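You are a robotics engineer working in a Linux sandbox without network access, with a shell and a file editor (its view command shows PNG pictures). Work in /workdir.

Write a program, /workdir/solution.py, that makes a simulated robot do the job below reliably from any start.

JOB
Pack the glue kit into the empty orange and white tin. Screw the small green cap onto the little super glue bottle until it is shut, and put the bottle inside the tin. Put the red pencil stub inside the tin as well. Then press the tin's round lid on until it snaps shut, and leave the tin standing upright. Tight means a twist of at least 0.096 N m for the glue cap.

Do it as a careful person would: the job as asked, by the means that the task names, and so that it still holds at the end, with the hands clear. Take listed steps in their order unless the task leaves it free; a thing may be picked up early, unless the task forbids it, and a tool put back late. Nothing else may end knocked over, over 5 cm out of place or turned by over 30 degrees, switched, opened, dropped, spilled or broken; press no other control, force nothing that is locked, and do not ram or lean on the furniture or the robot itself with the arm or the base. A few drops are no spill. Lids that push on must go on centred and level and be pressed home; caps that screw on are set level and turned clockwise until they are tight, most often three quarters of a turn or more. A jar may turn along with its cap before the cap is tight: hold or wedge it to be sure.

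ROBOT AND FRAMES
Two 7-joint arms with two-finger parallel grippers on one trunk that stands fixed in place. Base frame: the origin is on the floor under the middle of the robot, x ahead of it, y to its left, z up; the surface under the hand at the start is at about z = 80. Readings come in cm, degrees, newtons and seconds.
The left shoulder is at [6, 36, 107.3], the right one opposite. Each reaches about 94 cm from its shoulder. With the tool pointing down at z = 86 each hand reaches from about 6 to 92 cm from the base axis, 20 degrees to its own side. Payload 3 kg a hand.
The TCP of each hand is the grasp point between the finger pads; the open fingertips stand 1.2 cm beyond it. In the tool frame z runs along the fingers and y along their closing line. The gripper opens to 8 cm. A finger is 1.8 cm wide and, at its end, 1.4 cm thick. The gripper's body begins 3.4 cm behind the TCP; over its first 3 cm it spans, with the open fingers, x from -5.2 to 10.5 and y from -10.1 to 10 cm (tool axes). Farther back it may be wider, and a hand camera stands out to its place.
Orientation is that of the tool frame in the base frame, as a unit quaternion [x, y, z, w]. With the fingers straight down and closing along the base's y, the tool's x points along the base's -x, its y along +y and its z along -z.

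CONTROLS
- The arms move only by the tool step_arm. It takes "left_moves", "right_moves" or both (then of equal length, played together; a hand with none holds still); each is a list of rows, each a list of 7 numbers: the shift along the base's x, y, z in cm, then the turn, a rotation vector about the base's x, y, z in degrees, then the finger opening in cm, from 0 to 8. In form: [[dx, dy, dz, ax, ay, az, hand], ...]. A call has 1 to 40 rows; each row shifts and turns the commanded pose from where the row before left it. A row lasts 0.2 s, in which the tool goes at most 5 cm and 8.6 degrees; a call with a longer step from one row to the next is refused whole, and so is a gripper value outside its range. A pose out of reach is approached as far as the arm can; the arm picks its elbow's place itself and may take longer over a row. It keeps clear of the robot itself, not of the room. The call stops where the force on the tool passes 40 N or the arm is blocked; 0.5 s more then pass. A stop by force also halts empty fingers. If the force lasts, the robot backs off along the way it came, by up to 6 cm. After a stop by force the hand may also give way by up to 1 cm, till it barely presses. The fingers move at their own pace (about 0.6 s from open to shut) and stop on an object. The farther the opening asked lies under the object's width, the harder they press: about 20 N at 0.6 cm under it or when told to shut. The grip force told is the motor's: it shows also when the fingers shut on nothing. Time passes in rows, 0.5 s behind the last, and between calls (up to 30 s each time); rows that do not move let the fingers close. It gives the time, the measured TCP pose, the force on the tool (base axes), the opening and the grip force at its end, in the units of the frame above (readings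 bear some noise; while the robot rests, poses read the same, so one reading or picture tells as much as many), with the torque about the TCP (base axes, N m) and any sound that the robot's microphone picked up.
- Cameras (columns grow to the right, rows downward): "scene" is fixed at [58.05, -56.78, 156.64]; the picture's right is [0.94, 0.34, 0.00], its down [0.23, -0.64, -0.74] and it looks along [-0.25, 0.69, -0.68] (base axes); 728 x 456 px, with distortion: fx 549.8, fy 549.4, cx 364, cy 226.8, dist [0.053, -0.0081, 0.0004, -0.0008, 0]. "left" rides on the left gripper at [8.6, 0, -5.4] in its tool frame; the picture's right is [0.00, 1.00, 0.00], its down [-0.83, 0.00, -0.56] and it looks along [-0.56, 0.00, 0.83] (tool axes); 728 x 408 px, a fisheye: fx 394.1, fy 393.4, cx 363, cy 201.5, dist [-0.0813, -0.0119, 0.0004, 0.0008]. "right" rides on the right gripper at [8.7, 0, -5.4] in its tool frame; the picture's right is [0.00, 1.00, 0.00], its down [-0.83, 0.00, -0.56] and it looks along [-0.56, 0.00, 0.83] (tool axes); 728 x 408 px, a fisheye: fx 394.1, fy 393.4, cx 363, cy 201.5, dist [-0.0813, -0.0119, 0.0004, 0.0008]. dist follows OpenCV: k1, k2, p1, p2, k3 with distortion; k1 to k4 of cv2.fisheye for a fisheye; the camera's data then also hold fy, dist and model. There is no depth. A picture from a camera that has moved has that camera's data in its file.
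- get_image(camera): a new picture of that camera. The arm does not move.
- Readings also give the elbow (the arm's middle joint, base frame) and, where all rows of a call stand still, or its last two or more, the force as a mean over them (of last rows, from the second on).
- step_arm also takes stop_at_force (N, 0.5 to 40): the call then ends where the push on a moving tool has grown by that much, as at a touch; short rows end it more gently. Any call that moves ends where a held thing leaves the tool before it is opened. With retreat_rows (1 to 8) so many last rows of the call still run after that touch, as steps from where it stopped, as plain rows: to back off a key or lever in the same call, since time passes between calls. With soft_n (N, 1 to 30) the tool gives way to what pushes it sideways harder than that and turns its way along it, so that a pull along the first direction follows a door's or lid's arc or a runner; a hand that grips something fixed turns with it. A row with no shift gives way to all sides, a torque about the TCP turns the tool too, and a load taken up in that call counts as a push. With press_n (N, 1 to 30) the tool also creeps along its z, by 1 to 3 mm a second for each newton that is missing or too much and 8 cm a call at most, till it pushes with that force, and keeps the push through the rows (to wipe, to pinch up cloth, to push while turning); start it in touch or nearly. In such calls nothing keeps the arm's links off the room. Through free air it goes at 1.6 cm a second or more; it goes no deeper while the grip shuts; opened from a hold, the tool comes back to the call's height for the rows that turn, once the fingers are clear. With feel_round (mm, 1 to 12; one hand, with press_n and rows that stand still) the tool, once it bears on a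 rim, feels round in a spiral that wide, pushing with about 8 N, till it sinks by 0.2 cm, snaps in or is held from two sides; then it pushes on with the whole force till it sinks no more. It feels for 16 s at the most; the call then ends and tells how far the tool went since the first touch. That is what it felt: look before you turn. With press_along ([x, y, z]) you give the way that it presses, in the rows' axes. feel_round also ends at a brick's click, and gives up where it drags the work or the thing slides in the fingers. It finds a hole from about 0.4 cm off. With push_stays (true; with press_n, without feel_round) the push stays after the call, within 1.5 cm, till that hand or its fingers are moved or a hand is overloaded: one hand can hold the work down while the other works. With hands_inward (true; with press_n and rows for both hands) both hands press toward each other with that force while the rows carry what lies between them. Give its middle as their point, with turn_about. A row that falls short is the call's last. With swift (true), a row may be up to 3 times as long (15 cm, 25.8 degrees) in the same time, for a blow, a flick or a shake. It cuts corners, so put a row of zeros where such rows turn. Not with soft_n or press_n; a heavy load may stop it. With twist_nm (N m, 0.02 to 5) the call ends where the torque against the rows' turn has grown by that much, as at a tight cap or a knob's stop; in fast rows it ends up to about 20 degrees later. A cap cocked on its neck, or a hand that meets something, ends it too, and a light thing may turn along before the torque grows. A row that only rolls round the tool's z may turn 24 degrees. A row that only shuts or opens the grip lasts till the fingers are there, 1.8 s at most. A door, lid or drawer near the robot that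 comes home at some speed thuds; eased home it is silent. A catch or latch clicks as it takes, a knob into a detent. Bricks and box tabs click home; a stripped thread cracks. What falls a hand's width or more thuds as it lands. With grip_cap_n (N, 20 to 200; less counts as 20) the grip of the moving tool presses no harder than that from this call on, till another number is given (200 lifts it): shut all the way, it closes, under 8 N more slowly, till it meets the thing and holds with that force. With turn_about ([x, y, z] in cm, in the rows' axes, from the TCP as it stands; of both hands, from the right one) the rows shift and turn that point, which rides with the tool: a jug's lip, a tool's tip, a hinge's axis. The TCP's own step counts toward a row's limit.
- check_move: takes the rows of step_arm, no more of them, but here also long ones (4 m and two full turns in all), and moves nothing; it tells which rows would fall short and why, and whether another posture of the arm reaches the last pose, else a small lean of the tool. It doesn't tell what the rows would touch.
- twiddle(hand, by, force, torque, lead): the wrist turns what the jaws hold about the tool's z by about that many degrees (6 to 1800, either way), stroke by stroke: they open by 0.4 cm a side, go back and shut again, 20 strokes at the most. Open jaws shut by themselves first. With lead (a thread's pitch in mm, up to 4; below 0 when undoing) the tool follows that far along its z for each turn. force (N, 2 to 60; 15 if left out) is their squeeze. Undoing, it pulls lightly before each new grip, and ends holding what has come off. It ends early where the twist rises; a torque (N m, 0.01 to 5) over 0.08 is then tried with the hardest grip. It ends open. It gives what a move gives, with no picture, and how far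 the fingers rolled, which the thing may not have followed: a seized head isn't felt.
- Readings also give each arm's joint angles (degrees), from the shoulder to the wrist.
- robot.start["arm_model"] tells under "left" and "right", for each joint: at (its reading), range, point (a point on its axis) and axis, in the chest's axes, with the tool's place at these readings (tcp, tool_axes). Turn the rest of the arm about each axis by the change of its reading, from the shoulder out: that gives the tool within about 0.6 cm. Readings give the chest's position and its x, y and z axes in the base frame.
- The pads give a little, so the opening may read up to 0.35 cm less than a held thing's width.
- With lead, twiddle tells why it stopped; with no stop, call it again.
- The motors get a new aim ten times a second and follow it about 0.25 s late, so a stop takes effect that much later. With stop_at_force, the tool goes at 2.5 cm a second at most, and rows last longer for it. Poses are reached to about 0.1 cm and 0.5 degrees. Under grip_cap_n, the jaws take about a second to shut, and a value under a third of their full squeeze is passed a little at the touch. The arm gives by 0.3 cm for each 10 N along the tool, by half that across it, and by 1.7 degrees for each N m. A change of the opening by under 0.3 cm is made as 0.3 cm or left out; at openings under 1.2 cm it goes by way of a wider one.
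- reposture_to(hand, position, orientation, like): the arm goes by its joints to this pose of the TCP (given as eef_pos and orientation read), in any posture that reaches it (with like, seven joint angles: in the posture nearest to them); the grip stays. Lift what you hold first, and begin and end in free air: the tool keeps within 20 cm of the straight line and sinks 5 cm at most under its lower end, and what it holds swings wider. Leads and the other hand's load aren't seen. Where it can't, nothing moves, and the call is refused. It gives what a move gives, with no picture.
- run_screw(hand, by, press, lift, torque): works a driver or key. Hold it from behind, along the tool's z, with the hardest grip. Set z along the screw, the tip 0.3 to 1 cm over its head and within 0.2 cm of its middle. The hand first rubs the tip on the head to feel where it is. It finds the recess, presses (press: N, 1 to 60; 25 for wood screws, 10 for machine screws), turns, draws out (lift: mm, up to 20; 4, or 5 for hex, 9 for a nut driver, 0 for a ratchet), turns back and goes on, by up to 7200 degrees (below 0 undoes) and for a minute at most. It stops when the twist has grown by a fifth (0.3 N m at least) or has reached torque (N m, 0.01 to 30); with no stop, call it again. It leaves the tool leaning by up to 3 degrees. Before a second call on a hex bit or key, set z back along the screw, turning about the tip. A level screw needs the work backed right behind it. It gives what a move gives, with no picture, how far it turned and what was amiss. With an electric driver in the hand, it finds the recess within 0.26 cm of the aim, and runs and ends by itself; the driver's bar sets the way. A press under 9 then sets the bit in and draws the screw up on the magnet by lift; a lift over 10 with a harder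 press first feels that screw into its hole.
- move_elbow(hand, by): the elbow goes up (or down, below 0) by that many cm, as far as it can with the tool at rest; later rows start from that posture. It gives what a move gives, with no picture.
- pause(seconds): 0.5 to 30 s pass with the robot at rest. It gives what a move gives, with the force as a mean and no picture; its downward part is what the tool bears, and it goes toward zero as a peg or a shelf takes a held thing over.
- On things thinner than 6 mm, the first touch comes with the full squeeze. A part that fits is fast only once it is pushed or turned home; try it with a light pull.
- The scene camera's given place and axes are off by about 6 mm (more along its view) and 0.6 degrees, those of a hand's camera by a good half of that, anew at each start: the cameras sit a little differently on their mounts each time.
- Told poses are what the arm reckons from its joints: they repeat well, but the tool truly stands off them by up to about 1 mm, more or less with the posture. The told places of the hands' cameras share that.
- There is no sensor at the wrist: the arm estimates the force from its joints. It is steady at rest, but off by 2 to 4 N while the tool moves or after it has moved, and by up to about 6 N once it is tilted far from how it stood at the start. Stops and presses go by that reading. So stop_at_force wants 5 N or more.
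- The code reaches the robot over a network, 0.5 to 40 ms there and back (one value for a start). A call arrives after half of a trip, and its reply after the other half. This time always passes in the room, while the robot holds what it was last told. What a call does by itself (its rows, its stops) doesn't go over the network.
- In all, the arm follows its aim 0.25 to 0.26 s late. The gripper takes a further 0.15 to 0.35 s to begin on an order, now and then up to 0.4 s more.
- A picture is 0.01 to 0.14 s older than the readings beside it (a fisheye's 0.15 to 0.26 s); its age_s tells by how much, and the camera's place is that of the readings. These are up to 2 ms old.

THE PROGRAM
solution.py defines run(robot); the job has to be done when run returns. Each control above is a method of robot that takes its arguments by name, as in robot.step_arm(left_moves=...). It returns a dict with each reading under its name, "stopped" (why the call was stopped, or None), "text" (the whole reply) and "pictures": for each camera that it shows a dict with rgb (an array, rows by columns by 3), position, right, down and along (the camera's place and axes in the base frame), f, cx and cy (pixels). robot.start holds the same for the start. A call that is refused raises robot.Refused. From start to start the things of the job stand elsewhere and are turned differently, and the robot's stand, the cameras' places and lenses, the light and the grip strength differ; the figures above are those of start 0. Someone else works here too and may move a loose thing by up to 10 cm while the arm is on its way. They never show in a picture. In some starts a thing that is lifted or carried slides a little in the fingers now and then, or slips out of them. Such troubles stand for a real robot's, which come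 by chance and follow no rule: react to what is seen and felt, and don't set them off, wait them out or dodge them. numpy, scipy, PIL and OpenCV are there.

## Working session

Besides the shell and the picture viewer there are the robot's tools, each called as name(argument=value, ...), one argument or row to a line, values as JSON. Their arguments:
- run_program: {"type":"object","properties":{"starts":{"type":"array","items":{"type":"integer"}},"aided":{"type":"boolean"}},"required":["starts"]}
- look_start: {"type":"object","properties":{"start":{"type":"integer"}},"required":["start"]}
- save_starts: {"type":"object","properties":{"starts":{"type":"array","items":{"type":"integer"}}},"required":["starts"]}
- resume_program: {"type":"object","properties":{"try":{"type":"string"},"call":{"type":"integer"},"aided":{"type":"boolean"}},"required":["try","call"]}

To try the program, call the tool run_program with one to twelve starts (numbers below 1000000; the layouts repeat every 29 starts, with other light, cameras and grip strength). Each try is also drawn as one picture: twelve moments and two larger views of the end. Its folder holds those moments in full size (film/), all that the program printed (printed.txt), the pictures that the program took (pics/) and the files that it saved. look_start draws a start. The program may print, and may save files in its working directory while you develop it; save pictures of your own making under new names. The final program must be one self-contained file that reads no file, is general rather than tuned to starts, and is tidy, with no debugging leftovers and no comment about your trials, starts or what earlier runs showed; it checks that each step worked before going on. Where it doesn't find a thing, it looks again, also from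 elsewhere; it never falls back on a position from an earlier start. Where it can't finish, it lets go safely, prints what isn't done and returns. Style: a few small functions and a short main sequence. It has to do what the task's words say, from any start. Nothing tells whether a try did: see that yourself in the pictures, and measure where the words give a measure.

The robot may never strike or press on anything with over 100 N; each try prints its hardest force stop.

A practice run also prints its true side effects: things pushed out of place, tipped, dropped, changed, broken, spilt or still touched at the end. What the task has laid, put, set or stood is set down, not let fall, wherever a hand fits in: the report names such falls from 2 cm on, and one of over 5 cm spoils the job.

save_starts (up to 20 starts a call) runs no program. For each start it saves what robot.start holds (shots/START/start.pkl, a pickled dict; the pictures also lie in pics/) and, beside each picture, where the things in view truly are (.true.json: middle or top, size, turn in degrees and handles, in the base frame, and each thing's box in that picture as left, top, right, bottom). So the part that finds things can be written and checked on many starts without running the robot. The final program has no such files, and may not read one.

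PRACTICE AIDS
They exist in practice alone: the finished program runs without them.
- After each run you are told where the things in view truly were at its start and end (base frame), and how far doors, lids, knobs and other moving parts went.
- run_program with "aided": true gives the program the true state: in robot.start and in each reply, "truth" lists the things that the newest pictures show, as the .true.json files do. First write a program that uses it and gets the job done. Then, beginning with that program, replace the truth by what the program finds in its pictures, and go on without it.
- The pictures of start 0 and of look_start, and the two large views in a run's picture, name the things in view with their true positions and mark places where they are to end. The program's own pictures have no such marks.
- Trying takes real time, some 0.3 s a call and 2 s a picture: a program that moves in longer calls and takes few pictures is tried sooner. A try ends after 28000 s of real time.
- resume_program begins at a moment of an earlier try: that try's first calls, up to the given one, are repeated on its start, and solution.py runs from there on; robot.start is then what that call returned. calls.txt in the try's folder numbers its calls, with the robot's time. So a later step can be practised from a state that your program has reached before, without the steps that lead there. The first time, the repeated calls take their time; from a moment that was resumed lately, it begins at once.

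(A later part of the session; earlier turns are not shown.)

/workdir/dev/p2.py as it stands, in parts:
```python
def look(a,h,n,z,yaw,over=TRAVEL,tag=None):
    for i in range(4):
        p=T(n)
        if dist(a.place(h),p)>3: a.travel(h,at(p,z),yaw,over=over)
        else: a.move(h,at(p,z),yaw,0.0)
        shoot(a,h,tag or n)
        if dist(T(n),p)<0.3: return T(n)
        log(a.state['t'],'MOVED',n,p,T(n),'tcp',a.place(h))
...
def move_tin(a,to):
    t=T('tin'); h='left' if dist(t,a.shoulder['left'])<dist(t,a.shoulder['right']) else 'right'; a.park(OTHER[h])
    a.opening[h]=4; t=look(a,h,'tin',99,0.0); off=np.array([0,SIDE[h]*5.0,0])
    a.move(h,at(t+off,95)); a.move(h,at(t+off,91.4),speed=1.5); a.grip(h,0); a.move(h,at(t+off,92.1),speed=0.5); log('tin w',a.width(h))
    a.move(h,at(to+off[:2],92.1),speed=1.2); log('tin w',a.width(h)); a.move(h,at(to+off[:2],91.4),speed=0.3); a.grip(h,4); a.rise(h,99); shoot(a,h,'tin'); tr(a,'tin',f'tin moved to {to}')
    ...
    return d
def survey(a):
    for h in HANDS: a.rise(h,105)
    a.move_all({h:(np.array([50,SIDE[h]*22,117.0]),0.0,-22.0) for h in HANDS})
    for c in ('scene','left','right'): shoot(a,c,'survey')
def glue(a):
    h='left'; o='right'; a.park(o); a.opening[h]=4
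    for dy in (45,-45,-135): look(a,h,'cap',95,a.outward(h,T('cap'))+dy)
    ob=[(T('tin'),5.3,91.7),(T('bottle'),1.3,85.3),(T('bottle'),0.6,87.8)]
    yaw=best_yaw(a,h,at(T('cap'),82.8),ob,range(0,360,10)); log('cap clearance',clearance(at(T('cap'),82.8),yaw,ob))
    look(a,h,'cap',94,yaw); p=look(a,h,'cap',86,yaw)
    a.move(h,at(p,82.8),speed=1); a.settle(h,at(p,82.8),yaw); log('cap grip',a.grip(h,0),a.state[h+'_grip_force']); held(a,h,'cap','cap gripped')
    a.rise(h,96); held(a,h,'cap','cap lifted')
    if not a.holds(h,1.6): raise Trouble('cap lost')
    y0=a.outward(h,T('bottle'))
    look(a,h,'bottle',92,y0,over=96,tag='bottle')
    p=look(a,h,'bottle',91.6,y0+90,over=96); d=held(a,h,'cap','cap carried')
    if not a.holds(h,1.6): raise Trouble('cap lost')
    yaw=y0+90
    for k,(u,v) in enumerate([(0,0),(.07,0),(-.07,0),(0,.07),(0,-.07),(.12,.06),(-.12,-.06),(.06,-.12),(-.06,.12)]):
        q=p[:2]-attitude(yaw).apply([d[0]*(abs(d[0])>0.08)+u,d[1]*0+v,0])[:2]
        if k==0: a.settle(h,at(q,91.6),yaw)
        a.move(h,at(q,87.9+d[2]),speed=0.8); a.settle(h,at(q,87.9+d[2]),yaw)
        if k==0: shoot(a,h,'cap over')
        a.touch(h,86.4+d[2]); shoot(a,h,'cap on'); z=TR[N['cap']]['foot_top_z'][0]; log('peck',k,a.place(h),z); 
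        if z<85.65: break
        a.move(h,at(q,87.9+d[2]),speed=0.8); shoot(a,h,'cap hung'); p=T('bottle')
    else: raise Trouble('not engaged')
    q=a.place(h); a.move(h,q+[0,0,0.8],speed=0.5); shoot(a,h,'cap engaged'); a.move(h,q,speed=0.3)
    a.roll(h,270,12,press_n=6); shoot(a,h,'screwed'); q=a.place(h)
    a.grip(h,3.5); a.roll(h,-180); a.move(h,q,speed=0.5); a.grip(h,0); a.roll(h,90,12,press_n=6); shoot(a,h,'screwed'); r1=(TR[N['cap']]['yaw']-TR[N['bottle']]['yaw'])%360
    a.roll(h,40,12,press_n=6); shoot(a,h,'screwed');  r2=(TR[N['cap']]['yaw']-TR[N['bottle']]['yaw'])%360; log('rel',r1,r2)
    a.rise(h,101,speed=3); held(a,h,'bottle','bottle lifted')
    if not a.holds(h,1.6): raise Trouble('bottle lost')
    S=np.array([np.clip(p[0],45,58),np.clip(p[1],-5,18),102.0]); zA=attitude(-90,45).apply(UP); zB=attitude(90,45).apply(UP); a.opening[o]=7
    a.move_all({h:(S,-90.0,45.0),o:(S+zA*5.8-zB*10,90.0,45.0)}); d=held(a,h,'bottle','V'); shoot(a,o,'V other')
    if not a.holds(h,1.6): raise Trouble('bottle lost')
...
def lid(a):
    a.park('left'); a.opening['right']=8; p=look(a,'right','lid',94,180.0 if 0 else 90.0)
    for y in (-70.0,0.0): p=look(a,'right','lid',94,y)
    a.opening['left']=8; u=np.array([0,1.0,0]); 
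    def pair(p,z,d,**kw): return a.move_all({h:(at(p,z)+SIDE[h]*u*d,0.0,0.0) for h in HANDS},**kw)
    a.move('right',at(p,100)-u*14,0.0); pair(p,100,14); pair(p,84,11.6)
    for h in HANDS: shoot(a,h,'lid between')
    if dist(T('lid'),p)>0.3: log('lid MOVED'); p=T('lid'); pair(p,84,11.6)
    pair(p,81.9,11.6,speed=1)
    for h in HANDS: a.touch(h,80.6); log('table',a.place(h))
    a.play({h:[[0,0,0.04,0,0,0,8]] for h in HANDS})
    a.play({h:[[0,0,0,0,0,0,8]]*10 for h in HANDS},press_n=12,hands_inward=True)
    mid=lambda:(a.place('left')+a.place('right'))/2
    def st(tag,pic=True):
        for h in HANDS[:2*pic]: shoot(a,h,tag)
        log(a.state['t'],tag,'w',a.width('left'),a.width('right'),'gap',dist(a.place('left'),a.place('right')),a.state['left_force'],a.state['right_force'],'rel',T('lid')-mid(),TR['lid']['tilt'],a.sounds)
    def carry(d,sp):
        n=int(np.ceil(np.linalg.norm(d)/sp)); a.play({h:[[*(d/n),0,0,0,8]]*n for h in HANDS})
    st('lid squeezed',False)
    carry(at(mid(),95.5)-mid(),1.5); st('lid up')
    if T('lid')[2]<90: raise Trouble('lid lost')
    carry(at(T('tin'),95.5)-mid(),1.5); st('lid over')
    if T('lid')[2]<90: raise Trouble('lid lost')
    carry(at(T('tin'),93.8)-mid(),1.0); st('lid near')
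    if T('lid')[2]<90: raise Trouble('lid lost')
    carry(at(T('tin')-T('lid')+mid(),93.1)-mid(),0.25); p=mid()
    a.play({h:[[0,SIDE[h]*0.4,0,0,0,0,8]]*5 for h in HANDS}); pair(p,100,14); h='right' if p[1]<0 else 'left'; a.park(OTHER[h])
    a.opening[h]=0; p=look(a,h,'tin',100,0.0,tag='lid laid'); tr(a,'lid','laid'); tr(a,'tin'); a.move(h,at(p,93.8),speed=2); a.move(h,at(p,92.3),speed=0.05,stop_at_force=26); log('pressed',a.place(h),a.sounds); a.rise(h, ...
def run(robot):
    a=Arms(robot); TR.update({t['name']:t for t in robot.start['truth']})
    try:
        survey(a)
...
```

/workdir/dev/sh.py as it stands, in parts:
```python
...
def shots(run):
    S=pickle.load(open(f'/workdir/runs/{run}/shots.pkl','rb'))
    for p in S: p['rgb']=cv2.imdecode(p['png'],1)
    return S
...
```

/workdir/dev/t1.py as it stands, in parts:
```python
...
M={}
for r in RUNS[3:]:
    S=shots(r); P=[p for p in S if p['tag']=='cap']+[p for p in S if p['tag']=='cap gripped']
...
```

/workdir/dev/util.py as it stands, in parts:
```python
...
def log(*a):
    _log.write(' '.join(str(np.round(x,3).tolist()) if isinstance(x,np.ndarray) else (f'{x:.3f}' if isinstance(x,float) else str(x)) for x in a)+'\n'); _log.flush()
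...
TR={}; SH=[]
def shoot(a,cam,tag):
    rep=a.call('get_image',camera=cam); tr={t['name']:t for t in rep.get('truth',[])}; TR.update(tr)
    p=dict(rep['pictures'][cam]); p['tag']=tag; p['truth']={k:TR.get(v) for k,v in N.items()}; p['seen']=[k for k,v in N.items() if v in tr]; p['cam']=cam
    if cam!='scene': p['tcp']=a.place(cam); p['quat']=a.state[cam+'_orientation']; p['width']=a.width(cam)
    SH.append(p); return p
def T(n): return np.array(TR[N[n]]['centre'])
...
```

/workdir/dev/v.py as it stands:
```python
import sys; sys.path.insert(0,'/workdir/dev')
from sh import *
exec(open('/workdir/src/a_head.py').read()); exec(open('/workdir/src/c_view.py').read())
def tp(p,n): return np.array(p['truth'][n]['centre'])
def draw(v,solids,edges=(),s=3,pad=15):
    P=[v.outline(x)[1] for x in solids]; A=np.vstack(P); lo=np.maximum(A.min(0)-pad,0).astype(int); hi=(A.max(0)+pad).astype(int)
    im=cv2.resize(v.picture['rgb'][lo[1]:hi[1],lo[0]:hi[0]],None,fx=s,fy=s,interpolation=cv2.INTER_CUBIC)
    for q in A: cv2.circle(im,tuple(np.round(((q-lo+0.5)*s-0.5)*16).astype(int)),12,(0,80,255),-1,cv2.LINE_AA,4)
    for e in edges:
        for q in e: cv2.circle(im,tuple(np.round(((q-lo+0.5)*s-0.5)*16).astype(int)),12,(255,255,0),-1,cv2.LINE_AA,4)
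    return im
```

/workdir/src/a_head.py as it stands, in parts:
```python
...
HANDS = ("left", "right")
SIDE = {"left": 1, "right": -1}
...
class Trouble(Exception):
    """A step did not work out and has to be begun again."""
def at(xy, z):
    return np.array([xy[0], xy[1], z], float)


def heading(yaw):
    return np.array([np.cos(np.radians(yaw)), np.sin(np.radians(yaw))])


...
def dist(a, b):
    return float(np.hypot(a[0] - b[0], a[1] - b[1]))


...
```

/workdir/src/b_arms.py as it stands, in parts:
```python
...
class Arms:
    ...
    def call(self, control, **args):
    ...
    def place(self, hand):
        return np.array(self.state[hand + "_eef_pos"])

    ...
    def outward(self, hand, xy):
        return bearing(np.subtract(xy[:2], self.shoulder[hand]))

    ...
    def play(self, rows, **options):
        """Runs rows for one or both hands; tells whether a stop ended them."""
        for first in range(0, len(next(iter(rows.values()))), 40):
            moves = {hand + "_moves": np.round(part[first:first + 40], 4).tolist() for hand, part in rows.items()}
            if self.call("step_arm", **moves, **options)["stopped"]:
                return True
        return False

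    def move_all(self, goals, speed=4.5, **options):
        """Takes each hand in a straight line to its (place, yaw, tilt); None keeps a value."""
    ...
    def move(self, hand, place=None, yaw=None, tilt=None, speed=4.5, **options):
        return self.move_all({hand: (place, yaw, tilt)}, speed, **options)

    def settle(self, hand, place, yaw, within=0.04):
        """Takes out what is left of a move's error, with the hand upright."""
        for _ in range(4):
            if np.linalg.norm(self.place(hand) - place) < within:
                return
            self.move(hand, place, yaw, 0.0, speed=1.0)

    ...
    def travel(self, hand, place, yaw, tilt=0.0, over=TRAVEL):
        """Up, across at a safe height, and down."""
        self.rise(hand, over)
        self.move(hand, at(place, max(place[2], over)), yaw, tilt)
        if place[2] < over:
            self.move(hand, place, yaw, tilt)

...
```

```bash
cd /workdir && python3 - <<'E'
s=open('dev/util.py').read()
s=s.replace("def shoot(a,cam,tag):\n","def shoot(a,cam,tag):\n    if a.state['t']!=getattr(a,'tshot',-1): a.call('pause',seconds=0.5)\n").replace("    SH.append(p); return p","    a.tshot=a.state['t']; SH.append(p); return p")
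open('dev/util.py','w').write(s)
s=open('dev/p2.py').read()
s=s.replace("""    for dy in (45,-45,-135): look(a,h,'cap',95,a.outward(h,T('cap'))+dy)
""","""    for dy,lat in ((45,5),(-45,-5),(-135,0)):
        y=a.outward(h,T('cap'))+dy; a.travel(h,at(T('cap')[:2]+heading(y+90)*lat,95),y,over=95); shoot(a,h,'cap')
""")
s=s.replace("a.settle(h,at(p,82.8),yaw); log('cap grip'","a.settle(h,at(p,82.8),yaw); shoot(a,h,'cap'); log('cap grip'")
s=s.replace("""    look(a,h,'bottle',92,y0,over=96,tag='bottle')
""","""    look(a,h,'bottle',92.5,y0-90,over=96,tag='bottle'); look(a,h,'bottle',92,y0,over=96,tag='bottle')
""")
s=s.replace("a.move(h,at(t+off,95)); a.move(h,at(t+off,91.4),speed=1.5);","a.move(h,at(t+off,94)); shoot(a,h,'tin near'); a.move(h,at(t+off,91.4),speed=0.5,stop_at_force=10);")
s=s.replace("a.move(h,q+[0,0,0.8],speed=0.5); shoot(a,h,'cap engaged')","a.move(h,q+[0,0,1.5],speed=0.5); shoot(a,h,'cap engaged')")
s=s.replace("""p=look(a,'right','lid',94,180.0 if 0 else 90.0)
    for y in (-70.0,0.0): p=look(a,'right','lid',94,y)
""","""h='right'
    for dy,lat in ((135,0),(45,5),(-45,-5)):
        y=a.outward(h,T('lid'))+dy; a.travel(h,at(T('lid')[:2]+heading(y+90)*lat,95),y,over=95); shoot(a,h,'lid')
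    p=look(a,h,'lid',94,0.0)
""")
s=s.replace("""    a.play({h:[[0,0,0.04,0,0,0,8]] for h in HANDS})
    a.play({h:[[0,0,0,0,0,0,8]]*10 for h in HANDS},press_n=12,hands_inward=True)
""","""    a.play({h:[[0,0,0.04,0,0,0,8]] for h in HANDS})
    g=dist(a.place('left'),a.place('right'))
    a.play({h:[[0,-SIDE[h]*(g-20.55)/2/8,0,0,0,0,8]]*8+[[0,0,0,0,0,0,8]]*2 for h in HANDS})
""")
s=s.replace("for h in HANDS: shoot(a,h,'lid between')","for h in HANDS: shoot(a,h,'lid between')\n    if dist(T('tin'),p)<17: raise Trouble('tin near')")
s=s.replace("        survey(a)\n        for step","        for h in HANDS: a.opening[h]=8\n        survey(a)\n        for step").replace("a.move_all({h:(np.array([50,SIDE[h]*22,117.0]),0.0,-22.0) for h in HANDS})\n    for c in ('scene','left','right')","a.move_all({h:(np.array([53,SIDE[h]*19,121.0]),0.0,-22.0) for h in HANDS})\n    for c in ('left','right')")
open('dev/p2.py','w').write(s)
E
cat src/a_head.py src/b_arms.py dev/util.py dev/p2.py > solution.py
```

```text
(no output)
```

run_program(
  starts=[29,30,31,32,36,37,42,43],
  aided=true,
)

```text
start 29: the program ran to its end; ended at 130 s after 117 calls; force stops 0; side effects: none; picture: runs/023_start29/film.png
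truly, at the start (base frame, cm): super glue bottle middle [59.0, 43.9, 83.9], turned 48.0 degrees; wood varnish tin middle [38.9, -1.5, 85.8], turned 120.0 degrees; pencil stub middle [48.5, 16.2, 80.4], turned -35.0 degrees; glue cap middle [52.0, 30.0, 81.4], turned -90.0 degrees; sanding block middle [62.5, -7.0, 81.5], turned -82.0 degrees; lid middle [48.0, -18.0, 80.2], turned -90.0 degrees; bar clamp screw handle middle [76.4, 2.1, 81.3], turned to 0.0 degrees (shut -432.0, open 4032.0); torn glue card middle [65.6, -24.7, 80.0], turned -15.0 degrees; bar clamp pad middle [80.6, -8.6, 81.3], slid to 0.0 (shut -0.3, open 2.8); bar clamp clutch lever middle [83.1, -2.9, 81.3], turned to -0.0 degrees (shut 0.0, open 14.0); bar clamp jaw middle [84.6, -4.1, 81.3], slid to 12.25 (shut 3.0, open 32.5); card shim middle [78.5, -22.5, 80.0], turned -78.0 degrees; bar clamp middle [81.9, -0.8, 81.3], turned -69.0 degrees
truly, at the end (base frame, cm): super glue bottle middle [59.0, 43.9, 83.9], turned 48.0 degrees; wood varnish tin middle [37.8, -15.5, 85.8], turned 121.0 degrees; pencil stub middle [37.1, -14.8, 80.8], turned 44.0 degrees; lid middle [48.0, -18.0, 80.2], turned -90.0 degrees; sanding block middle [62.5, -7.0, 81.5], turned -82.0 degrees; glue cap middle [54.5, 35.2, 81.4], turned -117.0 degrees; torn glue card middle [65.6, -24.7, 80.0], turned -15.0 degrees
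truly, parts that move: bar clamp screw handle turns from -432 (shut) to 4032 (open) degrees: 0 at the start, 0 to 0 on the way, 0 at the end; bar clamp pad slides from -3 (shut) to 28 (open) mm: 0 at the start, 0 to 0 on the way, 0 at the end; bar clamp clutch lever turns from 0 (shut) to 14 (open) degrees: -0 at the start, -0 to -0 on the way, -0 at the end; bar clamp jaw slides from 30 (shut) to 325 (open) mm: 122.5 at the start, 122.5 to 122.5 on the way, 122.5 at the end; caliper slider slides from 0 (shut) to 150 (open) mm: 0 at the start, 0 to 0 on the way, 0 at the end

start 30: the program ran to its end; ended at 230 s after 200 calls; force stops 1, the hardest at 40 N; side effects: none; picture: runs/023_start30/film.png
truly, at the start (base frame, cm): super glue bottle middle [40.5, 17.0, 83.9], turned 144.0 degrees; wood varnish tin middle [56.8, 13.0, 85.8], turned 94.0 degrees; pencil stub middle [32.0, -6.7, 80.4], turned 90.0 degrees; sanding block middle [62.5, -12.0, 81.5], turned -82.0 degrees; glue cap middle [52.0, 25.0, 81.4], turned -90.0 degrees; lid middle [48.0, -23.0, 80.2], turned -90.0 degrees; torn glue card middle [65.6, -29.7, 80.0], turned -15.0 degrees; bar clamp screw handle middle [76.4, -2.9, 81.3], turned to 0.0 degrees (shut -432.0, open 4032.0); bar clamp pad middle [80.6, -13.6, 81.3], slid to 0.0 (shut -0.3, open 2.8); bar clamp clutch lever middle [83.1, -7.9, 81.3], turned to -0.0 degrees (shut 0.0, open 14.0); card shim middle [78.5, -27.5, 80.0], turned -78.0 degrees; bar clamp jaw middle [84.6, -9.1, 81.3], slid to 12.25 (shut 3.0, open 32.5); bar clamp middle [81.9, -5.8, 81.3], turned -68.0 degrees
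truly, at the end (base frame, cm): wood varnish tin middle [56.8, 11.9, 85.8], turned 94.0 degrees; maple test piece middle [64.0, -58.5, 80.9], turned -86.0 degrees
truly, parts that move: bar clamp screw handle turns from -432 (shut) to 4032 (open) degrees: 0 at the start, 0 to 0 on the way, 0 at the end; bar clamp pad slides from -3 (shut) to 28 (open) mm: 0 at the start, 0 to 0 on the way, 0 at the end; bar clamp clutch lever turns from 0 (shut) to 14 (open) degrees: -0 at the start, -0 to -0 on the way, -0 at the end; bar clamp jaw slides from 30 (shut) to 325 (open) mm: 122.5 at the start, 122.5 to 122.5 on the way, 122.5 at the end; caliper slider slides from 0 (shut) to 150 (open) mm: 0 at the start, 0 to 0 on the way, 0 at the end

start 31: the program ran to its end; ended at 234 s after 219 calls; force stops 0; side effects: none; picture: runs/023_start31/film.png
truly, at the start (base frame, cm): super glue bottle middle [69.6, 33.4, 83.9], turned -116.0 degrees; wood varnish tin middle [54.0, 8.1, 85.8], turned 0.0 degrees; pencil stub middle [43.4, -1.0, 80.4], turned 167.0 degrees; sanding block middle [67.5, -17.0, 81.5], turned -82.0 degrees; bar clamp screw handle middle [81.4, -7.9, 81.3], turned to 0.0 degrees (shut -432.0, open 4032.0); glue cap middle [57.0, 20.0, 81.4], turned -90.0 degrees; bar clamp pad middle [85.6, -18.6, 81.3], slid to 0.0 (shut -0.3, open 2.8); lid middle [53.0, -28.0, 80.2], turned -90.0 degrees; bar clamp clutch lever middle [88.1, -12.9, 81.3], turned to -0.0 degrees (shut 0.0, open 14.0); bar clamp jaw middle [89.6, -14.1, 81.3], slid to 12.25 (shut 3.0, open 32.5); torn glue card middle [70.6, -34.7, 80.0], turned -15.0 degrees; bar clamp middle [86.9, -10.8, 81.3], turned -69.0 degrees; card shim middle [83.5, -32.5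, 80.0], turned -78.0 degrees
truly, at the end (base frame, cm): wood varnish tin middle [54.9, 6.1, 85.8], turned 0.0 degrees
truly, parts that move: bar clamp screw handle turns from -432 (shut) to 4032 (open) degrees: 0 at the start, 0 to 0 on the way, 0 at the end; bar clamp pad slides from -3 (shut) to 28 (open) mm: 0 at the start, 0 to 0 on the way, 0 at the end; bar clamp clutch lever turns from 0 (shut) to 14 (open) degrees: -0 at the start, -0 to -0 on the way, -0 at the end; bar clamp jaw slides from 30 (shut) to 325 (open) mm: 122.5 at the start, 122.5 to 122.5 on the way, 122.5 at the end; caliper slider slides from 0 (shut) to 150 (open) mm: 0 at the start, 0 to 0 on the way, 0 at the end; caliper power button slides from 0 (shut) to 1 (open) mm: -0 at the start, -0 to -0 on the way, -0 at the end; caliper zero button slides from 0 (shut) to 1 (open) mm: -0 at the start, -0 to -0 on the way, -0 at the end

start 32: the program ran to its end; ended at 158 s after 175 calls; force stops 0; side effects: none; picture: runs/023_start32/film.png
truly, at the start (base frame, cm): super glue bottle middle [47.6, 16.4, 83.9], turned -133.0 degrees; wood varnish tin middle [74.8, 17.0, 85.8], turned 0.0 degrees; pencil stub middle [51.8, -37.2, 80.4], turned -43.0 degrees; sanding block middle [67.5, -17.0, 81.5], turned -82.0 degrees; glue cap middle [57.0, 20.0, 81.4], turned -90.0 degrees; bar clamp screw handle middle [81.4, -7.9, 81.3], turned to 0.0 degrees (shut -432.0, open 4032.0); lid middle [53.0, -28.0, 80.2], turned -90.0 degrees; bar clamp pad middle [85.6, -18.6, 81.3], slid to 0.0 (shut -0.3, open 2.8); torn glue card middle [70.6, -34.7, 80.0], turned -15.0 degrees; bar clamp clutch lever middle [88.1, -12.9, 81.3], turned to -0.0 degrees (shut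 0.0, open 14.0); bar clamp jaw middle [89.6, -14.1, 81.3], slid to 12.25 (shut 3.0, open 32.5); card shim middle [83.5, -32.5, 80.0], turned -78.0 degrees; bar clamp middle [86.9, -10.8, 81.3], turned -69.0 degrees; pine spacer block middle [81.5, 35.0, 80.9], turned -10.0 degrees
truly, at the end (base frame, cm): super glue bottle middle [47.6, 16.4, 83.9], turned -133.0 degrees; wood varnish tin middle [82.2, 18.3, 85.8], turned 0.0 degrees; pencil stub middle [51.8, -37.2, 80.4], turned -43.0 degrees; lid middle [53.0, -28.0, 80.2], turned -90.0 degrees; sanding block middle [67.5, -17.0, 81.5], turned -82.0 degrees; torn glue card middle [70.6, -34.7, 80.0], turned -15.0 degrees; card shim middle [83.5, -32.5, 80.0], turned -78.0 degrees; bar clamp pad middle [85.6, -18.6, 81.3], slid to 0.0 (shut -0.3, open 2.8); bar clamp screw handle middle [81.4, -7.9, 81.3], turned to 0.0 degrees (shut -432.0, open 4032.0); glue cap middle [39.7, 7.7, 80.8], turned -76.0 degrees; card shim middle [86.0, -38.5, 80.0], turned -110.0 degrees; bar clamp clutch lever middle [88.1, -12.9, 81.3], turned to -0.0 degrees (shut 0.0, open 14.0)
truly, parts that move: bar clamp screw handle turns from -432 (shut) to 4032 (open) degrees: 0 at the start, 0 to 0 on the way, 0 at the end; bar clamp pad slides from -3 (shut) to 28 (open) mm: 0 at the start, 0 to 0 on the way, 0 at the end; bar clamp clutch lever turns from 0 (shut) to 14 (open) degrees: -0 at the start, -0 to -0 on the way, -0 at the end; bar clamp jaw slides from 30 (shut) to 325 (open) mm: 122.5 at the start, 122.5 to 122.5 on the way, 122.5 at the end; caliper slider slides from 0 (shut) to 150 (open) mm: 0 at the start, 0 to 0 on the way, 0 at the end

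start 36: the program ran to its end; ended at 208 s after 178 calls; force stops 1, the hardest at 40 N; side effects: none; picture: runs/023_start36/film.png
truly, at the start (base frame, cm): super glue bottle middle [59.7, 15.3, 83.9], turned 153.0 degrees; wood varnish tin middle [38.4, -13.7, 85.8], turned 63.0 degrees; pencil stub middle [37.4, -30.7, 80.4], turned 114.0 degrees; lid middle [48.0, -28.0, 80.2], turned -90.0 degrees; sanding block middle [62.5, -17.0, 81.5], turned -82.0 degrees; glue cap middle [52.0, 20.0, 81.4], turned -90.0 degrees; torn glue card middle [65.6, -34.7, 80.0], turned -15.0 degrees
truly, at the end (base frame, cm): super glue bottle middle [47.8, -15.7, 84.3], turned -166.0 degrees; wood varnish tin middle [47.3, -15.0, 85.8], turned 62.0 degrees; pencil stub middle [46.6, -14.4, 80.8], turned -135.0 degrees; glue cap middle [47.8, -15.7, 87.1], turned 50.0 degrees; sanding block middle [62.5, -17.0, 81.5], turned -82.0 degrees; lid middle [48.0, -28.0, 80.2], turned -90.0 degrees
truly, parts that move: bar clamp screw handle turns from -432 (shut) to 4032 (open) degrees: 0 at the start, 0 to 0 on the way, 0 at the end; bar clamp pad slides from -3 (shut) to 28 (open) mm: 0 at the start, 0 to 0 on the way, 0 at the end; caliper slider slides from 0 (shut) to 150 (open) mm: 0 at the start, 0 to 0 on the way, 0 at the end; bar clamp clutch lever turns from 0 (shut) to 14 (open) degrees: -0 at the start, -0 to -0 on the way, -0 at the end; bar clamp jaw slides from 30 (shut) to 325 (open) mm: 122.5 at the start, 122.5 to 122.5 on the way, 122.5 at the end; caliper power button slides from 0 (shut) to 1 (open) mm: -0 at the start, -0 to -0 on the way, -0 at the end; caliper zero button slides from 0 (shut) to 1 (open) mm: -0 at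 the start, -0 to -0 on the way, -0 at the end

start 37: the program ran to its end; ended at 236 s after 206 calls; force stops 0; side effects: none; picture: runs/023_start37/film.png
truly, at the start (base frame, cm): super glue bottle middle [49.1, 14.0, 83.9], turned -130.0 degrees; wood varnish tin middle [62.8, 5.5, 85.8], turned 1.0 degrees; pencil stub middle [41.5, -15.8, 80.4], turned 85.0 degrees; sanding block middle [67.5, -12.0, 81.5], turned -82.0 degrees; glue cap middle [57.0, 25.0, 81.4], turned -90.0 degrees; torn glue card middle [70.6, -29.7, 80.0], turned -15.0 degrees; lid middle [53.0, -23.0, 80.2], turned -90.0 degrees
truly, at the end (base frame, cm): wood varnish tin middle [63.6, 4.4, 85.8], turned 1.0 degrees
truly, parts that move: bar clamp screw handle turns from -432 (shut) to 4032 (open) degrees: 0 at the start, 0 to 0 on the way, 0 at the end; bar clamp clutch lever turns from 0 (shut) to 14 (open) degrees: -0 at the start, -0 to -0 on the way, -0 at the end; bar clamp pad slides from -3 (shut) to 28 (open) mm: 0 at the start, 0 to 0 on the way, 0 at the end; bar clamp jaw slides from 30 (shut) to 325 (open) mm: 122.5 at the start, 122.5 to 122.5 on the way, 122.5 at the end; caliper slider slides from 0 (shut) to 150 (open) mm: 0 at the start, 0 to 0 on the way, 0 at the end; caliper power button slides from 0 (shut) to 1 (open) mm: -0 at the start, -0 to -0 on the way, -0 at the end

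start 42: the program ran to its end; ended at 248 s after 215 calls; force stops 0; side effects: none; picture: runs/023_start42/film.png
truly, at the start (base frame, cm): super glue bottle middle [52.3, 44.3, 83.9], turned 132.0 degrees; wood varnish tin middle [39.8, -1.3, 85.8], turned -70.0 degrees; pencil stub middle [32.1, 10.6, 80.4], turned 43.0 degrees; glue cap middle [47.0, 30.0, 81.4], turned -90.0 degrees; sanding block middle [57.5, -7.0, 81.5], turned -82.0 degrees; lid middle [43.0, -18.0, 80.2], turned -90.0 degrees; bar clamp screw handle middle [71.4, 2.1, 81.3], turned to 0.0 degrees (shut -432.0, open 4032.0); pine spacer block middle [71.5, 45.0, 80.9], turned -10.0 degrees; bar clamp pad middle [75.6, -8.6, 81.3], slid to 0.0 (shut -0.3, open 2.8); bar clamp clutch lever middle [78.1, -2.9, 81.3], turned to -0.0 degrees (shut 0.0, open 14.0); torn glue card middle [60.6, -24.7, 80.0], turned -15.0 degrees
truly, at the end (base frame, cm): wood varnish tin middle [45.8, 10.7, 85.8], turned -71.0 degrees; maple test piece middle [59.0, -53.5, 80.9], turned -86.0 degrees; 10 mm straight bit middle [69.0, -59.6, 83.1], turned -90.0 degrees; lid middle [45.8, 10.7, 91.9], turned -90.0 degrees; 13 mm straight bit middle [69.0, -63.2, 83.2], turned -50.0 degrees
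truly, parts that move: bar clamp screw handle turns from -432 (shut) to 4032 (open) degrees: 0 at the start, 0 to 0 on the way, 0 at the end; bar clamp pad slides from -3 (shut) to 28 (open) mm: 0 at the start, 0 to 0 on the way, 0 at the end; bar clamp clutch lever turns from 0 (shut) to 14 (open) degrees: -0 at the start, -0 to -0 on the way, -0 at the end; bar clamp jaw slides from 30 (shut) to 325 (open) mm: 122.5 at the start, 122.5 to 122.5 on the way, 122.5 at the end; caliper slider slides from 0 (shut) to 150 (open) mm: 0 at the start, 0 to 0 on the way, 0 at the end; caliper power button slides from 0 (shut) to 1 (open) mm: -0 at the start, -0 to -0 on the way, -0 at the end; caliper zero button slides from 0 (shut) to 1 (open) mm: -0 at the start, -0 to -0 on the way, -0 at the end

start 43: the program ran to its end; ended at 177 s after 163 calls; force stops 0; side effects: none; picture: runs/023_start43/film.png
truly, at the start (base frame, cm): super glue bottle middle [76.2, 32.3, 83.9], turned 170.0 degrees; wood varnish tin middle [41.9, 3.4, 85.8], turned 162.0 degrees; pencil stub middle [48.1, 18.5, 80.4], turned 148.0 degrees; glue cap middle [52.0, 30.0, 81.4], turned -90.0 degrees; sanding block middle [62.5, -7.0, 81.5], turned -82.0 degrees; lid middle [48.0, -18.0, 80.2], turned -90.0 degrees
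truly, at the end (base frame, cm): super glue bottle middle [53.5, 11.7, 81.3], turned 167.0 degrees; wood varnish tin middle [39.9, -3.6, 85.8], turned 163.0 degrees; pencil stub middle [44.7, 8.8, 80.4], turned -177.0 degrees; glue cap middle [52.8, 8.9, 81.3], turned -14.0 degrees; lid middle [48.0, -18.0, 80.2], turned -90.0 degrees; sanding block middle [62.5, -7.0, 81.5], turned -82.0 degrees; torn glue card middle [65.6, -24.7, 80.0], turned -15.0 degrees
truly, parts that move: bar clamp screw handle turns from -432 (shut) to 4032 (open) degrees: 0 at the start, 0 to 0 on the way, 0 at the end; bar clamp pad slides from -3 (shut) to 28 (open) mm: 0 at the start, 0 to 0 on the way, 0 at the end; bar clamp clutch lever turns from 0 (shut) to 14 (open) degrees: -0 at the start, -0 to -0 on the way, -0 at the end; caliper slider slides from 0 (shut) to 150 (open) mm: 0 at the start, 0 to 0 on the way, 0 at the end; bar clamp jaw slides from 30 (shut) to 325 (open) mm: 122.5 at the start, 122.5 to 122.5 on the way, 122.5 at the end; caliper power button slides from 0 (shut) to 1 (open) mm: -0 at the start, -0 to -0 on the way, -0 at the end; caliper zero button slides from 0 (shut) to 1 (open) mm: -0 at the start, -0 to -0 on the way, -0 at the end
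```

```bash
cd /workdir; for d in runs/023_*; do echo == $d; grep -E "MOVED|TROUBLE|ERROR|NO ROOM|peck [1-9]|cap carried|bottle over tin|^pressed|squeezed" $d/log.txt | cut -c1-130 | sed 's/\.000//g; s/heard: //g'; done
```

```text
== runs/023_start29
53.400 TROUBLE a move ended early: stopped in row 6 (left hand): the held thing left the tool; the commanded pose is now the measu
119.600 TROUBLE tin near  [47.92, -6.52, 83.99] 8 [47.99, -29.62, 84.02] 8
== runs/023_start30
54.800 cap carried cap in hand [0.02, 0.04, 1.36] tilt 1 w 1.570 z [88.9, 91.7] 
117.400 bottle over tin bottle in hand [0.11, -0.06, 4.2] tilt 1 w 1.550 z [93.9, 101.7] 
192.400 lid squeezed w 7.830 7.850 gap 21.020 [-0.2, 7.6, 3.9] [1.4, -8.3, 1.8] rel [-0.09, 0.05, -1.07] 0 
pressed [56.96, 11.84, 93.31] snap
== runs/023_start31
55.400 cap carried cap in hand [0.02, -0.02, 1.33] tilt 0 w 1.520 z [88.9, 91.7] 
peck 1 [69.55, 33.44, 88.57] 85.800
peck 2 [69.62, 33.31, 88.33] 85.500
130.800 bottle over tin bottle in hand [-0.19, -0.02, 4.22] tilt 1 w 1.560 z [93.9, 101.7] 
200.100 lid squeezed w 7.920 7.920 gap 21.130 [0.9, 8.1, 2.5] [-0.2, -8.1, 0.4] rel [-0.035, -0.015, -1.09] 0 
pressed [55.05, 6.04, 93.33] snap
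== runs/023_start32
62.300 cap carried cap in hand [0.04, 0.04, 1.44] tilt 1 w 1.560 z [88.7, 91.6] 
peck 1 [47.63, 16.39, 88.71] 85.800
peck 2 [47.56, 16.28, 88.68] 85.800
peck 3 [47.67, 16.34, 88.64] 85.700
peck 4 [47.56, 16.45, 88.71] 85.800
peck 5 [47.79, 16.46, 88.7] 85.800
peck 6 [47.52, 16.33, 88.7] 85.800
peck 7 [47.5, 16.5, 88.69] 85.800
peck 8 [47.72, 16.24, 88.67] 85.800
138.800 TROUBLE not engaged  [47.59, 16.31, 89.34] 1.520 [40.09, -48.06, 114.01] 8
152.300 TROUBLE a move ended early: None thud [51.9, -26.63, 101.48] 3.040 [40.1, -48.03, 114.01] 8
ERROR Trouble('a move ended early: None')
== runs/023_start36
65.400 cap carried cap in hand [0.04, 0.04, 1.4] tilt 0 w 1.580 z [88.8, 91.7] 
128.600 bottle over tin bottle in hand [0.11, -0.01, 4.17] tilt 1 w 1.580 z [93.9, 101.8] 
195.800 TROUBLE a move ended early: stopped in row 4 (left hand): the force on the tool passed its limit at 40 N (the readings are
== runs/023_start37
59.500 cap carried cap in hand [0.02, -0.0, 1.37] tilt 0 w 1.550 z [88.8, 91.6] 
122.300 bottle over tin bottle in hand [-0.04, -0.13, 4.28] tilt 1 w 1.550 z [93.9, 101.8] 
138.500 MOVED pencil [41.5, -15.8, 80.4] [47.5, -9.7, 80.4] tcp [41.48, -15.78, 84.99]
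200.700 lid squeezed w 7.880 7.880 gap 21.140 [-2.9, 8.9, -1.0] [-1.1, -8.2, 0.5] rel [-0.07, 0.03, -1.06] 0 
pressed [63.69, 4.33, 93.34] snap
== runs/023_start42
64 cap carried cap in hand [-0.04, -0.01, 1.43] tilt 0 w 1.580 z [88.8, 91.6] 
peck 1 [52.24, 44.37, 88.32] 85.500
137.400 bottle over tin bottle in hand [-0.04, -0.05, 4.14] tilt 1 w 1.580 z [93.9, 101.8] 
211.400 lid squeezed w 7.820 7.820 gap 21.101 [-1.5, 10.8, 3.8] [0.0, -8.0, -0.1] rel [-0.01, -0.04, -1.06] 0 
pressed [45.79, 10.52, 93.3] snap
== runs/023_start43
56.200 cap carried cap in hand [-0.11, -0.01, 2.17] tilt 1 w 1.550 z [88.0, 90.8] 
peck 1 [76.16, 32.33, 89.1] 85.500
103.600 TROUBLE a move ended early: stopped in row 13 (left hand): the held thing left the tool; the commanded pose is now the mea
129.500 TROUBLE a move ended early: stopped in row 6 (left hand): the held thing left the tool; the commanded pose is now the meas
166.200 TROUBLE tin near thud [47.98, -6.41, 84.04] 7.940 [47.97, -29.66, 83.99] 7.990
```

```bash
cd /workdir && for k in 29 43 32 36 30; do echo == $k; cat runs/023_start$k/log.txt | grep -vE "^twist|^table|^tin w|^rel|^peck [2-8]|lid (up|over|near)|^down|^body" | sed 's/\.000//g; s/heard: //g; s/the commanded pose is now the measured one//; s/a move ended early: //' | cut -c1-170 | head -$([ $k = 30 -o $k = 36 ] && echo 4 || echo 22); done
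```

```text
== 29
21.100 tin moved to [ 37.9 -15.5] tin [37.8, -15.5, 85.8] yaw 121 tilt 0 [80.0, 91.7]
cap clearance 4.179
cap grip 1.560 27.300
49.400 cap gripped cap in hand [-0.02, -0.03, 1.42] tilt 0 w 1.560 z [80.0, 82.8] 
51.600 cap lifted cap in hand [-0.06, -0.0, 1.4] tilt 0 w 1.560 z [93.2, 96.0] 
53.400 TROUBLE stopped in row 6 (left hand): the held thing left the tool;  thud [55.55, 37.07, 96.05] 0 [40.01, -48.0, 114.02] 4.050
62.100 now cap [54.5, 35.2, 81.4] yaw -117 tilt 0 [80.0, 82.8]
62.100 now bottle [59.0, 43.9, 83.9] yaw 48 tilt 0 [80.0, 87.8]
62.100 now tin [37.8, -15.5, 85.8] yaw 121 tilt 0 [80.0, 91.7]
62.100 now lid [48.0, -18.0, 80.2] yaw -90 tilt 0 [80.0, 80.3]
62.100 now pencil [48.5, 16.2, 80.4] yaw -35 tilt 0 [80.0, 80.8]
pencil grip 0.670
75.200 pencil lifted pencil in hand [0.02, 0.03, 1.06] tilt 0 w 0.670 z [95.5, 96.3] thud
79 pencil over tin pencil in hand [0.06, -0.04, 1.03] tilt 1 w 0.670 z [96.5, 97.4] 
88.700 in tin pencil [37.1, -14.8, 80.8] yaw 44 tilt 0 [80.4, 81.2]
88.700  bottle [59.0, 43.9, 83.9] yaw 48 tilt 0 [80.0, 87.8]
119.600 TROUBLE tin near  [47.92, -6.52, 83.99] 8 [47.99, -29.62, 84.02] 8
129.400 now cap [54.5, 35.2, 81.4] yaw -117 tilt 0 [80.0, 82.8]
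129.400 now bottle [59.0, 43.9, 83.9] yaw 48 tilt 0 [80.0, 87.8]
129.400 now tin [37.8, -15.5, 85.8] yaw 121 tilt 0 [80.0, 91.7]
129.400 now lid [48.0, -18.0, 80.2] yaw -90 tilt 0 [80.0, 80.3]
129.400 now pencil [37.1, -14.8, 80.8] yaw 44 tilt 0 [80.4, 81.2]
== 43
19.300 tin moved to [37.9  3.4] tin [40.4, -2.7, 85.8] yaw 163 tilt 0 [80.0, 91.7]
cap clearance 18.027
cap grip 1.580 22.900
41.500 cap gripped cap in hand [0.02, 0.07, 1.4] tilt 0 w 1.580 z [80.0, 82.8] 
43.600 cap lifted cap in hand [-0.01, 0.06, 1.55] tilt 0 w 1.570 z [93.0, 95.8] 
56.200 cap carried cap in hand [-0.11, -0.01, 2.17] tilt 1 w 1.550 z [88.0, 90.8] 
peck 0 [76.22, 32.16, 89.28] 85.700
peck 1 [76.16, 32.33, 89.1] 85.500
100.300 bottle lifted bottle in hand [0.07, -0.02, 5.04] tilt 0 w 1.550 z [91.6, 99.4] 
103.600 TROUBLE stopped in row 13 (left hand): the held thing left the tool;  thud [58.07, 18.08, 101.97] 0 [58.06, 6.87, 104.94] 7
114.200 now cap [52.8, 8.9, 81.3] yaw -14 tilt 90 [80.4, 82.1]
114.200 now bottle [53.5, 11.7, 81.3] yaw 167 tilt 90 [79.5, 83.1]
114.200 now tin [40.4, -2.7, 85.8] yaw 163 tilt 0 [80.0, 91.7]
114.200 now lid [48.0, -18.0, 80.2] yaw -90 tilt 0 [80.0, 80.3]
114.200 now pencil [48.1, 18.5, 80.4] yaw 148 tilt 0 [80.0, 80.8]
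pencil grip 0.670
128 pencil lifted pencil in hand [-0.1, -0.04, 1.05] tilt 0 w 0.670 z [95.5, 96.3] thud
129.500 TROUBLE stopped in row 6 (left hand): the held thing left the tool;  thud [43.77, 6.6, 97.56] 0 [39.99, -48.0, 113.93] 7
138.900 now cap [52.8, 8.9, 81.3] yaw -14 tilt 90 [80.4, 82.1]
138.900 now bottle [53.5, 11.7, 81.3] yaw 167 tilt 90 [79.5, 83.1]
138.900 now tin [40.4, -2.7, 85.8] yaw 163 tilt 0 [80.0, 91.7]
138.900 now lid [48.0, -18.0, 80.2] yaw -90 tilt 0 [80.0, 80.3]
== 32
22.400 tin moved to [65.8 11. ] tin [82.2, 18.3, 85.8] yaw 0 tilt 0 [80.0, 91.7]
cap clearance 3.498
cap grip 1.560 42.100
47.500 cap gripped cap in hand [0.03, -0.05, 1.51] tilt 1 w 1.560 z [80.0, 82.8] 
49.600 cap lifted cap in hand [-0.02, -0.0, 1.51] tilt 2 w 1.560 z [92.9, 95.7] 
62.300 cap carried cap in hand [0.04, 0.04, 1.44] tilt 1 w 1.560 z [88.7, 91.6] 
peck 0 [47.58, 16.4, 88.67] 85.800
peck 1 [47.63, 16.39, 88.71] 85.800
138.800 TROUBLE not engaged  [47.59, 16.31, 89.34] 1.520 [40.09, -48.06, 114.01] 8
146.900 now cap [52.4, 18.9, 119.6] yaw -75 tilt 23 [117.9, 121.3]
146.900 now bottle [47.6, 16.4, 83.9] yaw -133 tilt 0 [80.0, 87.8]
146.900 now tin [82.2, 18.3, 85.8] yaw 0 tilt 0 [80.0, 91.7]
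146.900 now lid [53.0, -28.0, 80.2] yaw -90 tilt 0 [80.0, 80.3]
146.900 now pencil [51.8, -37.2, 80.4] yaw -43 tilt 0 [80.0, 80.8]
152.300 TROUBLE None thud [51.9, -26.63, 101.48] 3.040 [40.1, -48.03, 114.01] 8
ERROR Trouble('None')
== 36
19.600 tin moved to [37.4 -6.7] tin [47.1, -15.5, 85.8] yaw 62 tilt 0 [80.0, 91.7]
cap clearance 3.018
cap grip 1.580 30.100
50.400 cap gripped cap in hand [0.04, 0.01, 1.37] tilt 0 w 1.580 z [80.0, 82.8] 
== 30
18.300 tin moved to [56.8 12. ] tin [56.8, 11.9, 85.8] yaw 95 tilt 0 [80.0, 91.7]
cap clearance 3.059
cap grip 1.550 29.500
40.200 cap gripped cap in hand [0.01, -0.03, 1.38] tilt 1 w 1.550 z [80.0, 82.8] 
```

```bash
cd /workdir/dev && cat >> sh.py <<'E'
NEW=[f'023_start{k}' for k in (29,30,31,32,36,37,42,43)]
E
python3 - <<'E'
from v import *
for r in ['023_start32','023_start31','023_start42','022_start10','022_start13','022_start12']:
  for p in shots(r):
    if p['tag']=='cap on': print(r[-2:],np.round(tp(p,'cap')-tp(p,'bottle'),2),np.round(p['tcp']-tp(p,'bottle'),2),p['truth']['cap']['tilt'],p['truth']['bottle']['tilt'],end=' |\n')
E
sed -i 's/for r in RUNS\[3:\]/for r in NEW/' t1.py; python3 t1.py
```

```text
32 [0.  0.  3.3] [0.08 0.   4.77] 1 1 |
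32 [-0.1  0.   3.3] [ 0.03 -0.01  4.81] 1 0 |
32 [-0.1 -0.1  3.3] [-0.04 -0.12  4.78] 1 0 |
32 [ 0.  -0.1  3.3] [ 0.07 -0.06  4.74] 1 0 |
32 [-0.1  0.   3.3] [-0.04  0.05  4.81] 1 0 |
32 [0.1 0.  3.3] [0.19 0.06 4.8 ] 1 0 |
32 [-0.2 -0.1  3.3] [-0.08 -0.07  4.8 ] 1 0 |
32 [-0.2  0.1  3.3] [-0.1   0.1   4.79] 1 0 |
32 [ 0.1 -0.1  3.3] [ 0.12 -0.16  4.77] 1 0 |
31 [0.  0.  3.3] [0.04 0.01 4.68] 1 0 |
31 [0.  0.1 3.3] [0.05 0.04 4.67] 0 1 |
31 [0.  0.  3.1] [0.02 0.01 4.43] 0 0 |
42 [0.  0.  3.1] [-0.02 -0.05  4.43] 0 0 |
42 [0.  0.  3.1] [-0.06 -0.03  4.42] 0 0 |
10 [0.  0.  3.3] [ 0.01 -0.01  4.66] 1 0 |
10 [-0.1  0.   3.1] [-0.11 -0.01  4.45] 1 1 |
13 [0.1 0.  3.3] [0.01 0.15 4.7 ] 1 0 |
13 [0.  0.  3.1] [-0.12  0.15  4.45] 0 0 |
12 [ 0.  -0.2  3.3] [ 0.06 -0.08  4.91] 1 0 |
12 [0.  0.  3.1] [0.06 0.04 4.68] 1 1 |
023_start29 [-0.01 -0.33 -0.11  0.33 -0.34 -0.27] [-0.01  0.  ] [0.813 2.739] ['0.16', '0.17', '0.27', '0.20', '0.27', '0.25', '1.10']
023_start30 [ 0.07  0.06 -0.04  0.03 -0.18  0.43] [0.04 0.02] [0.808 2.742] ['0.28', '0.13', '0.28', '0.15', '0.31', '0.27', '0.26']
023_start31 [-0.38  0.33  0.46 -0.08  0.09  0.06] [ 0.03 -0.01] [0.813 2.748] ['0.14', '0.11', '0.20', '0.25', '0.25', '0.24', '0.42']
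023_start32 [-0.33 -0.38  0.8   0.08 -0.36 -0.14] [0.06 0.01] [0.811 2.775] ['0.19', '0.20', '0.22', '0.24', '0.28', '0.45', '0.93']
023_start36 [ 0.    0.08  0.25  0.08 -0.2   0.19] [-0.03 -0.  ] [0.811 2.719] ['0.30', '0.21', '0.49', '0.19', '0.57', '0.23', '0.77']
023_start37 [ 0.51  0.12 -0.66 -0.08 -0.08 -0.09] [0.07 0.06] [0.815 2.755] ['0.16', '0.19', '0.20', '0.26', '0.19', '0.29', '0.40']
023_start42 [-0.11  0.65 -0.07 -0.07 -0.46  0.34] [-0.04 -0.02] [0.812 2.76 ] ['0.20', '0.24', '0.45', '0.18', '0.22', '0.26', '0.78']
023_start43 [-0.19  0.09 -0.96  0.22 -0.09  0.01] [ 0.02 -0.02] [0.809 2.757] ['0.26', '0.13', '0.30', '0.31', '0.15', '0.34', '1.19']
```

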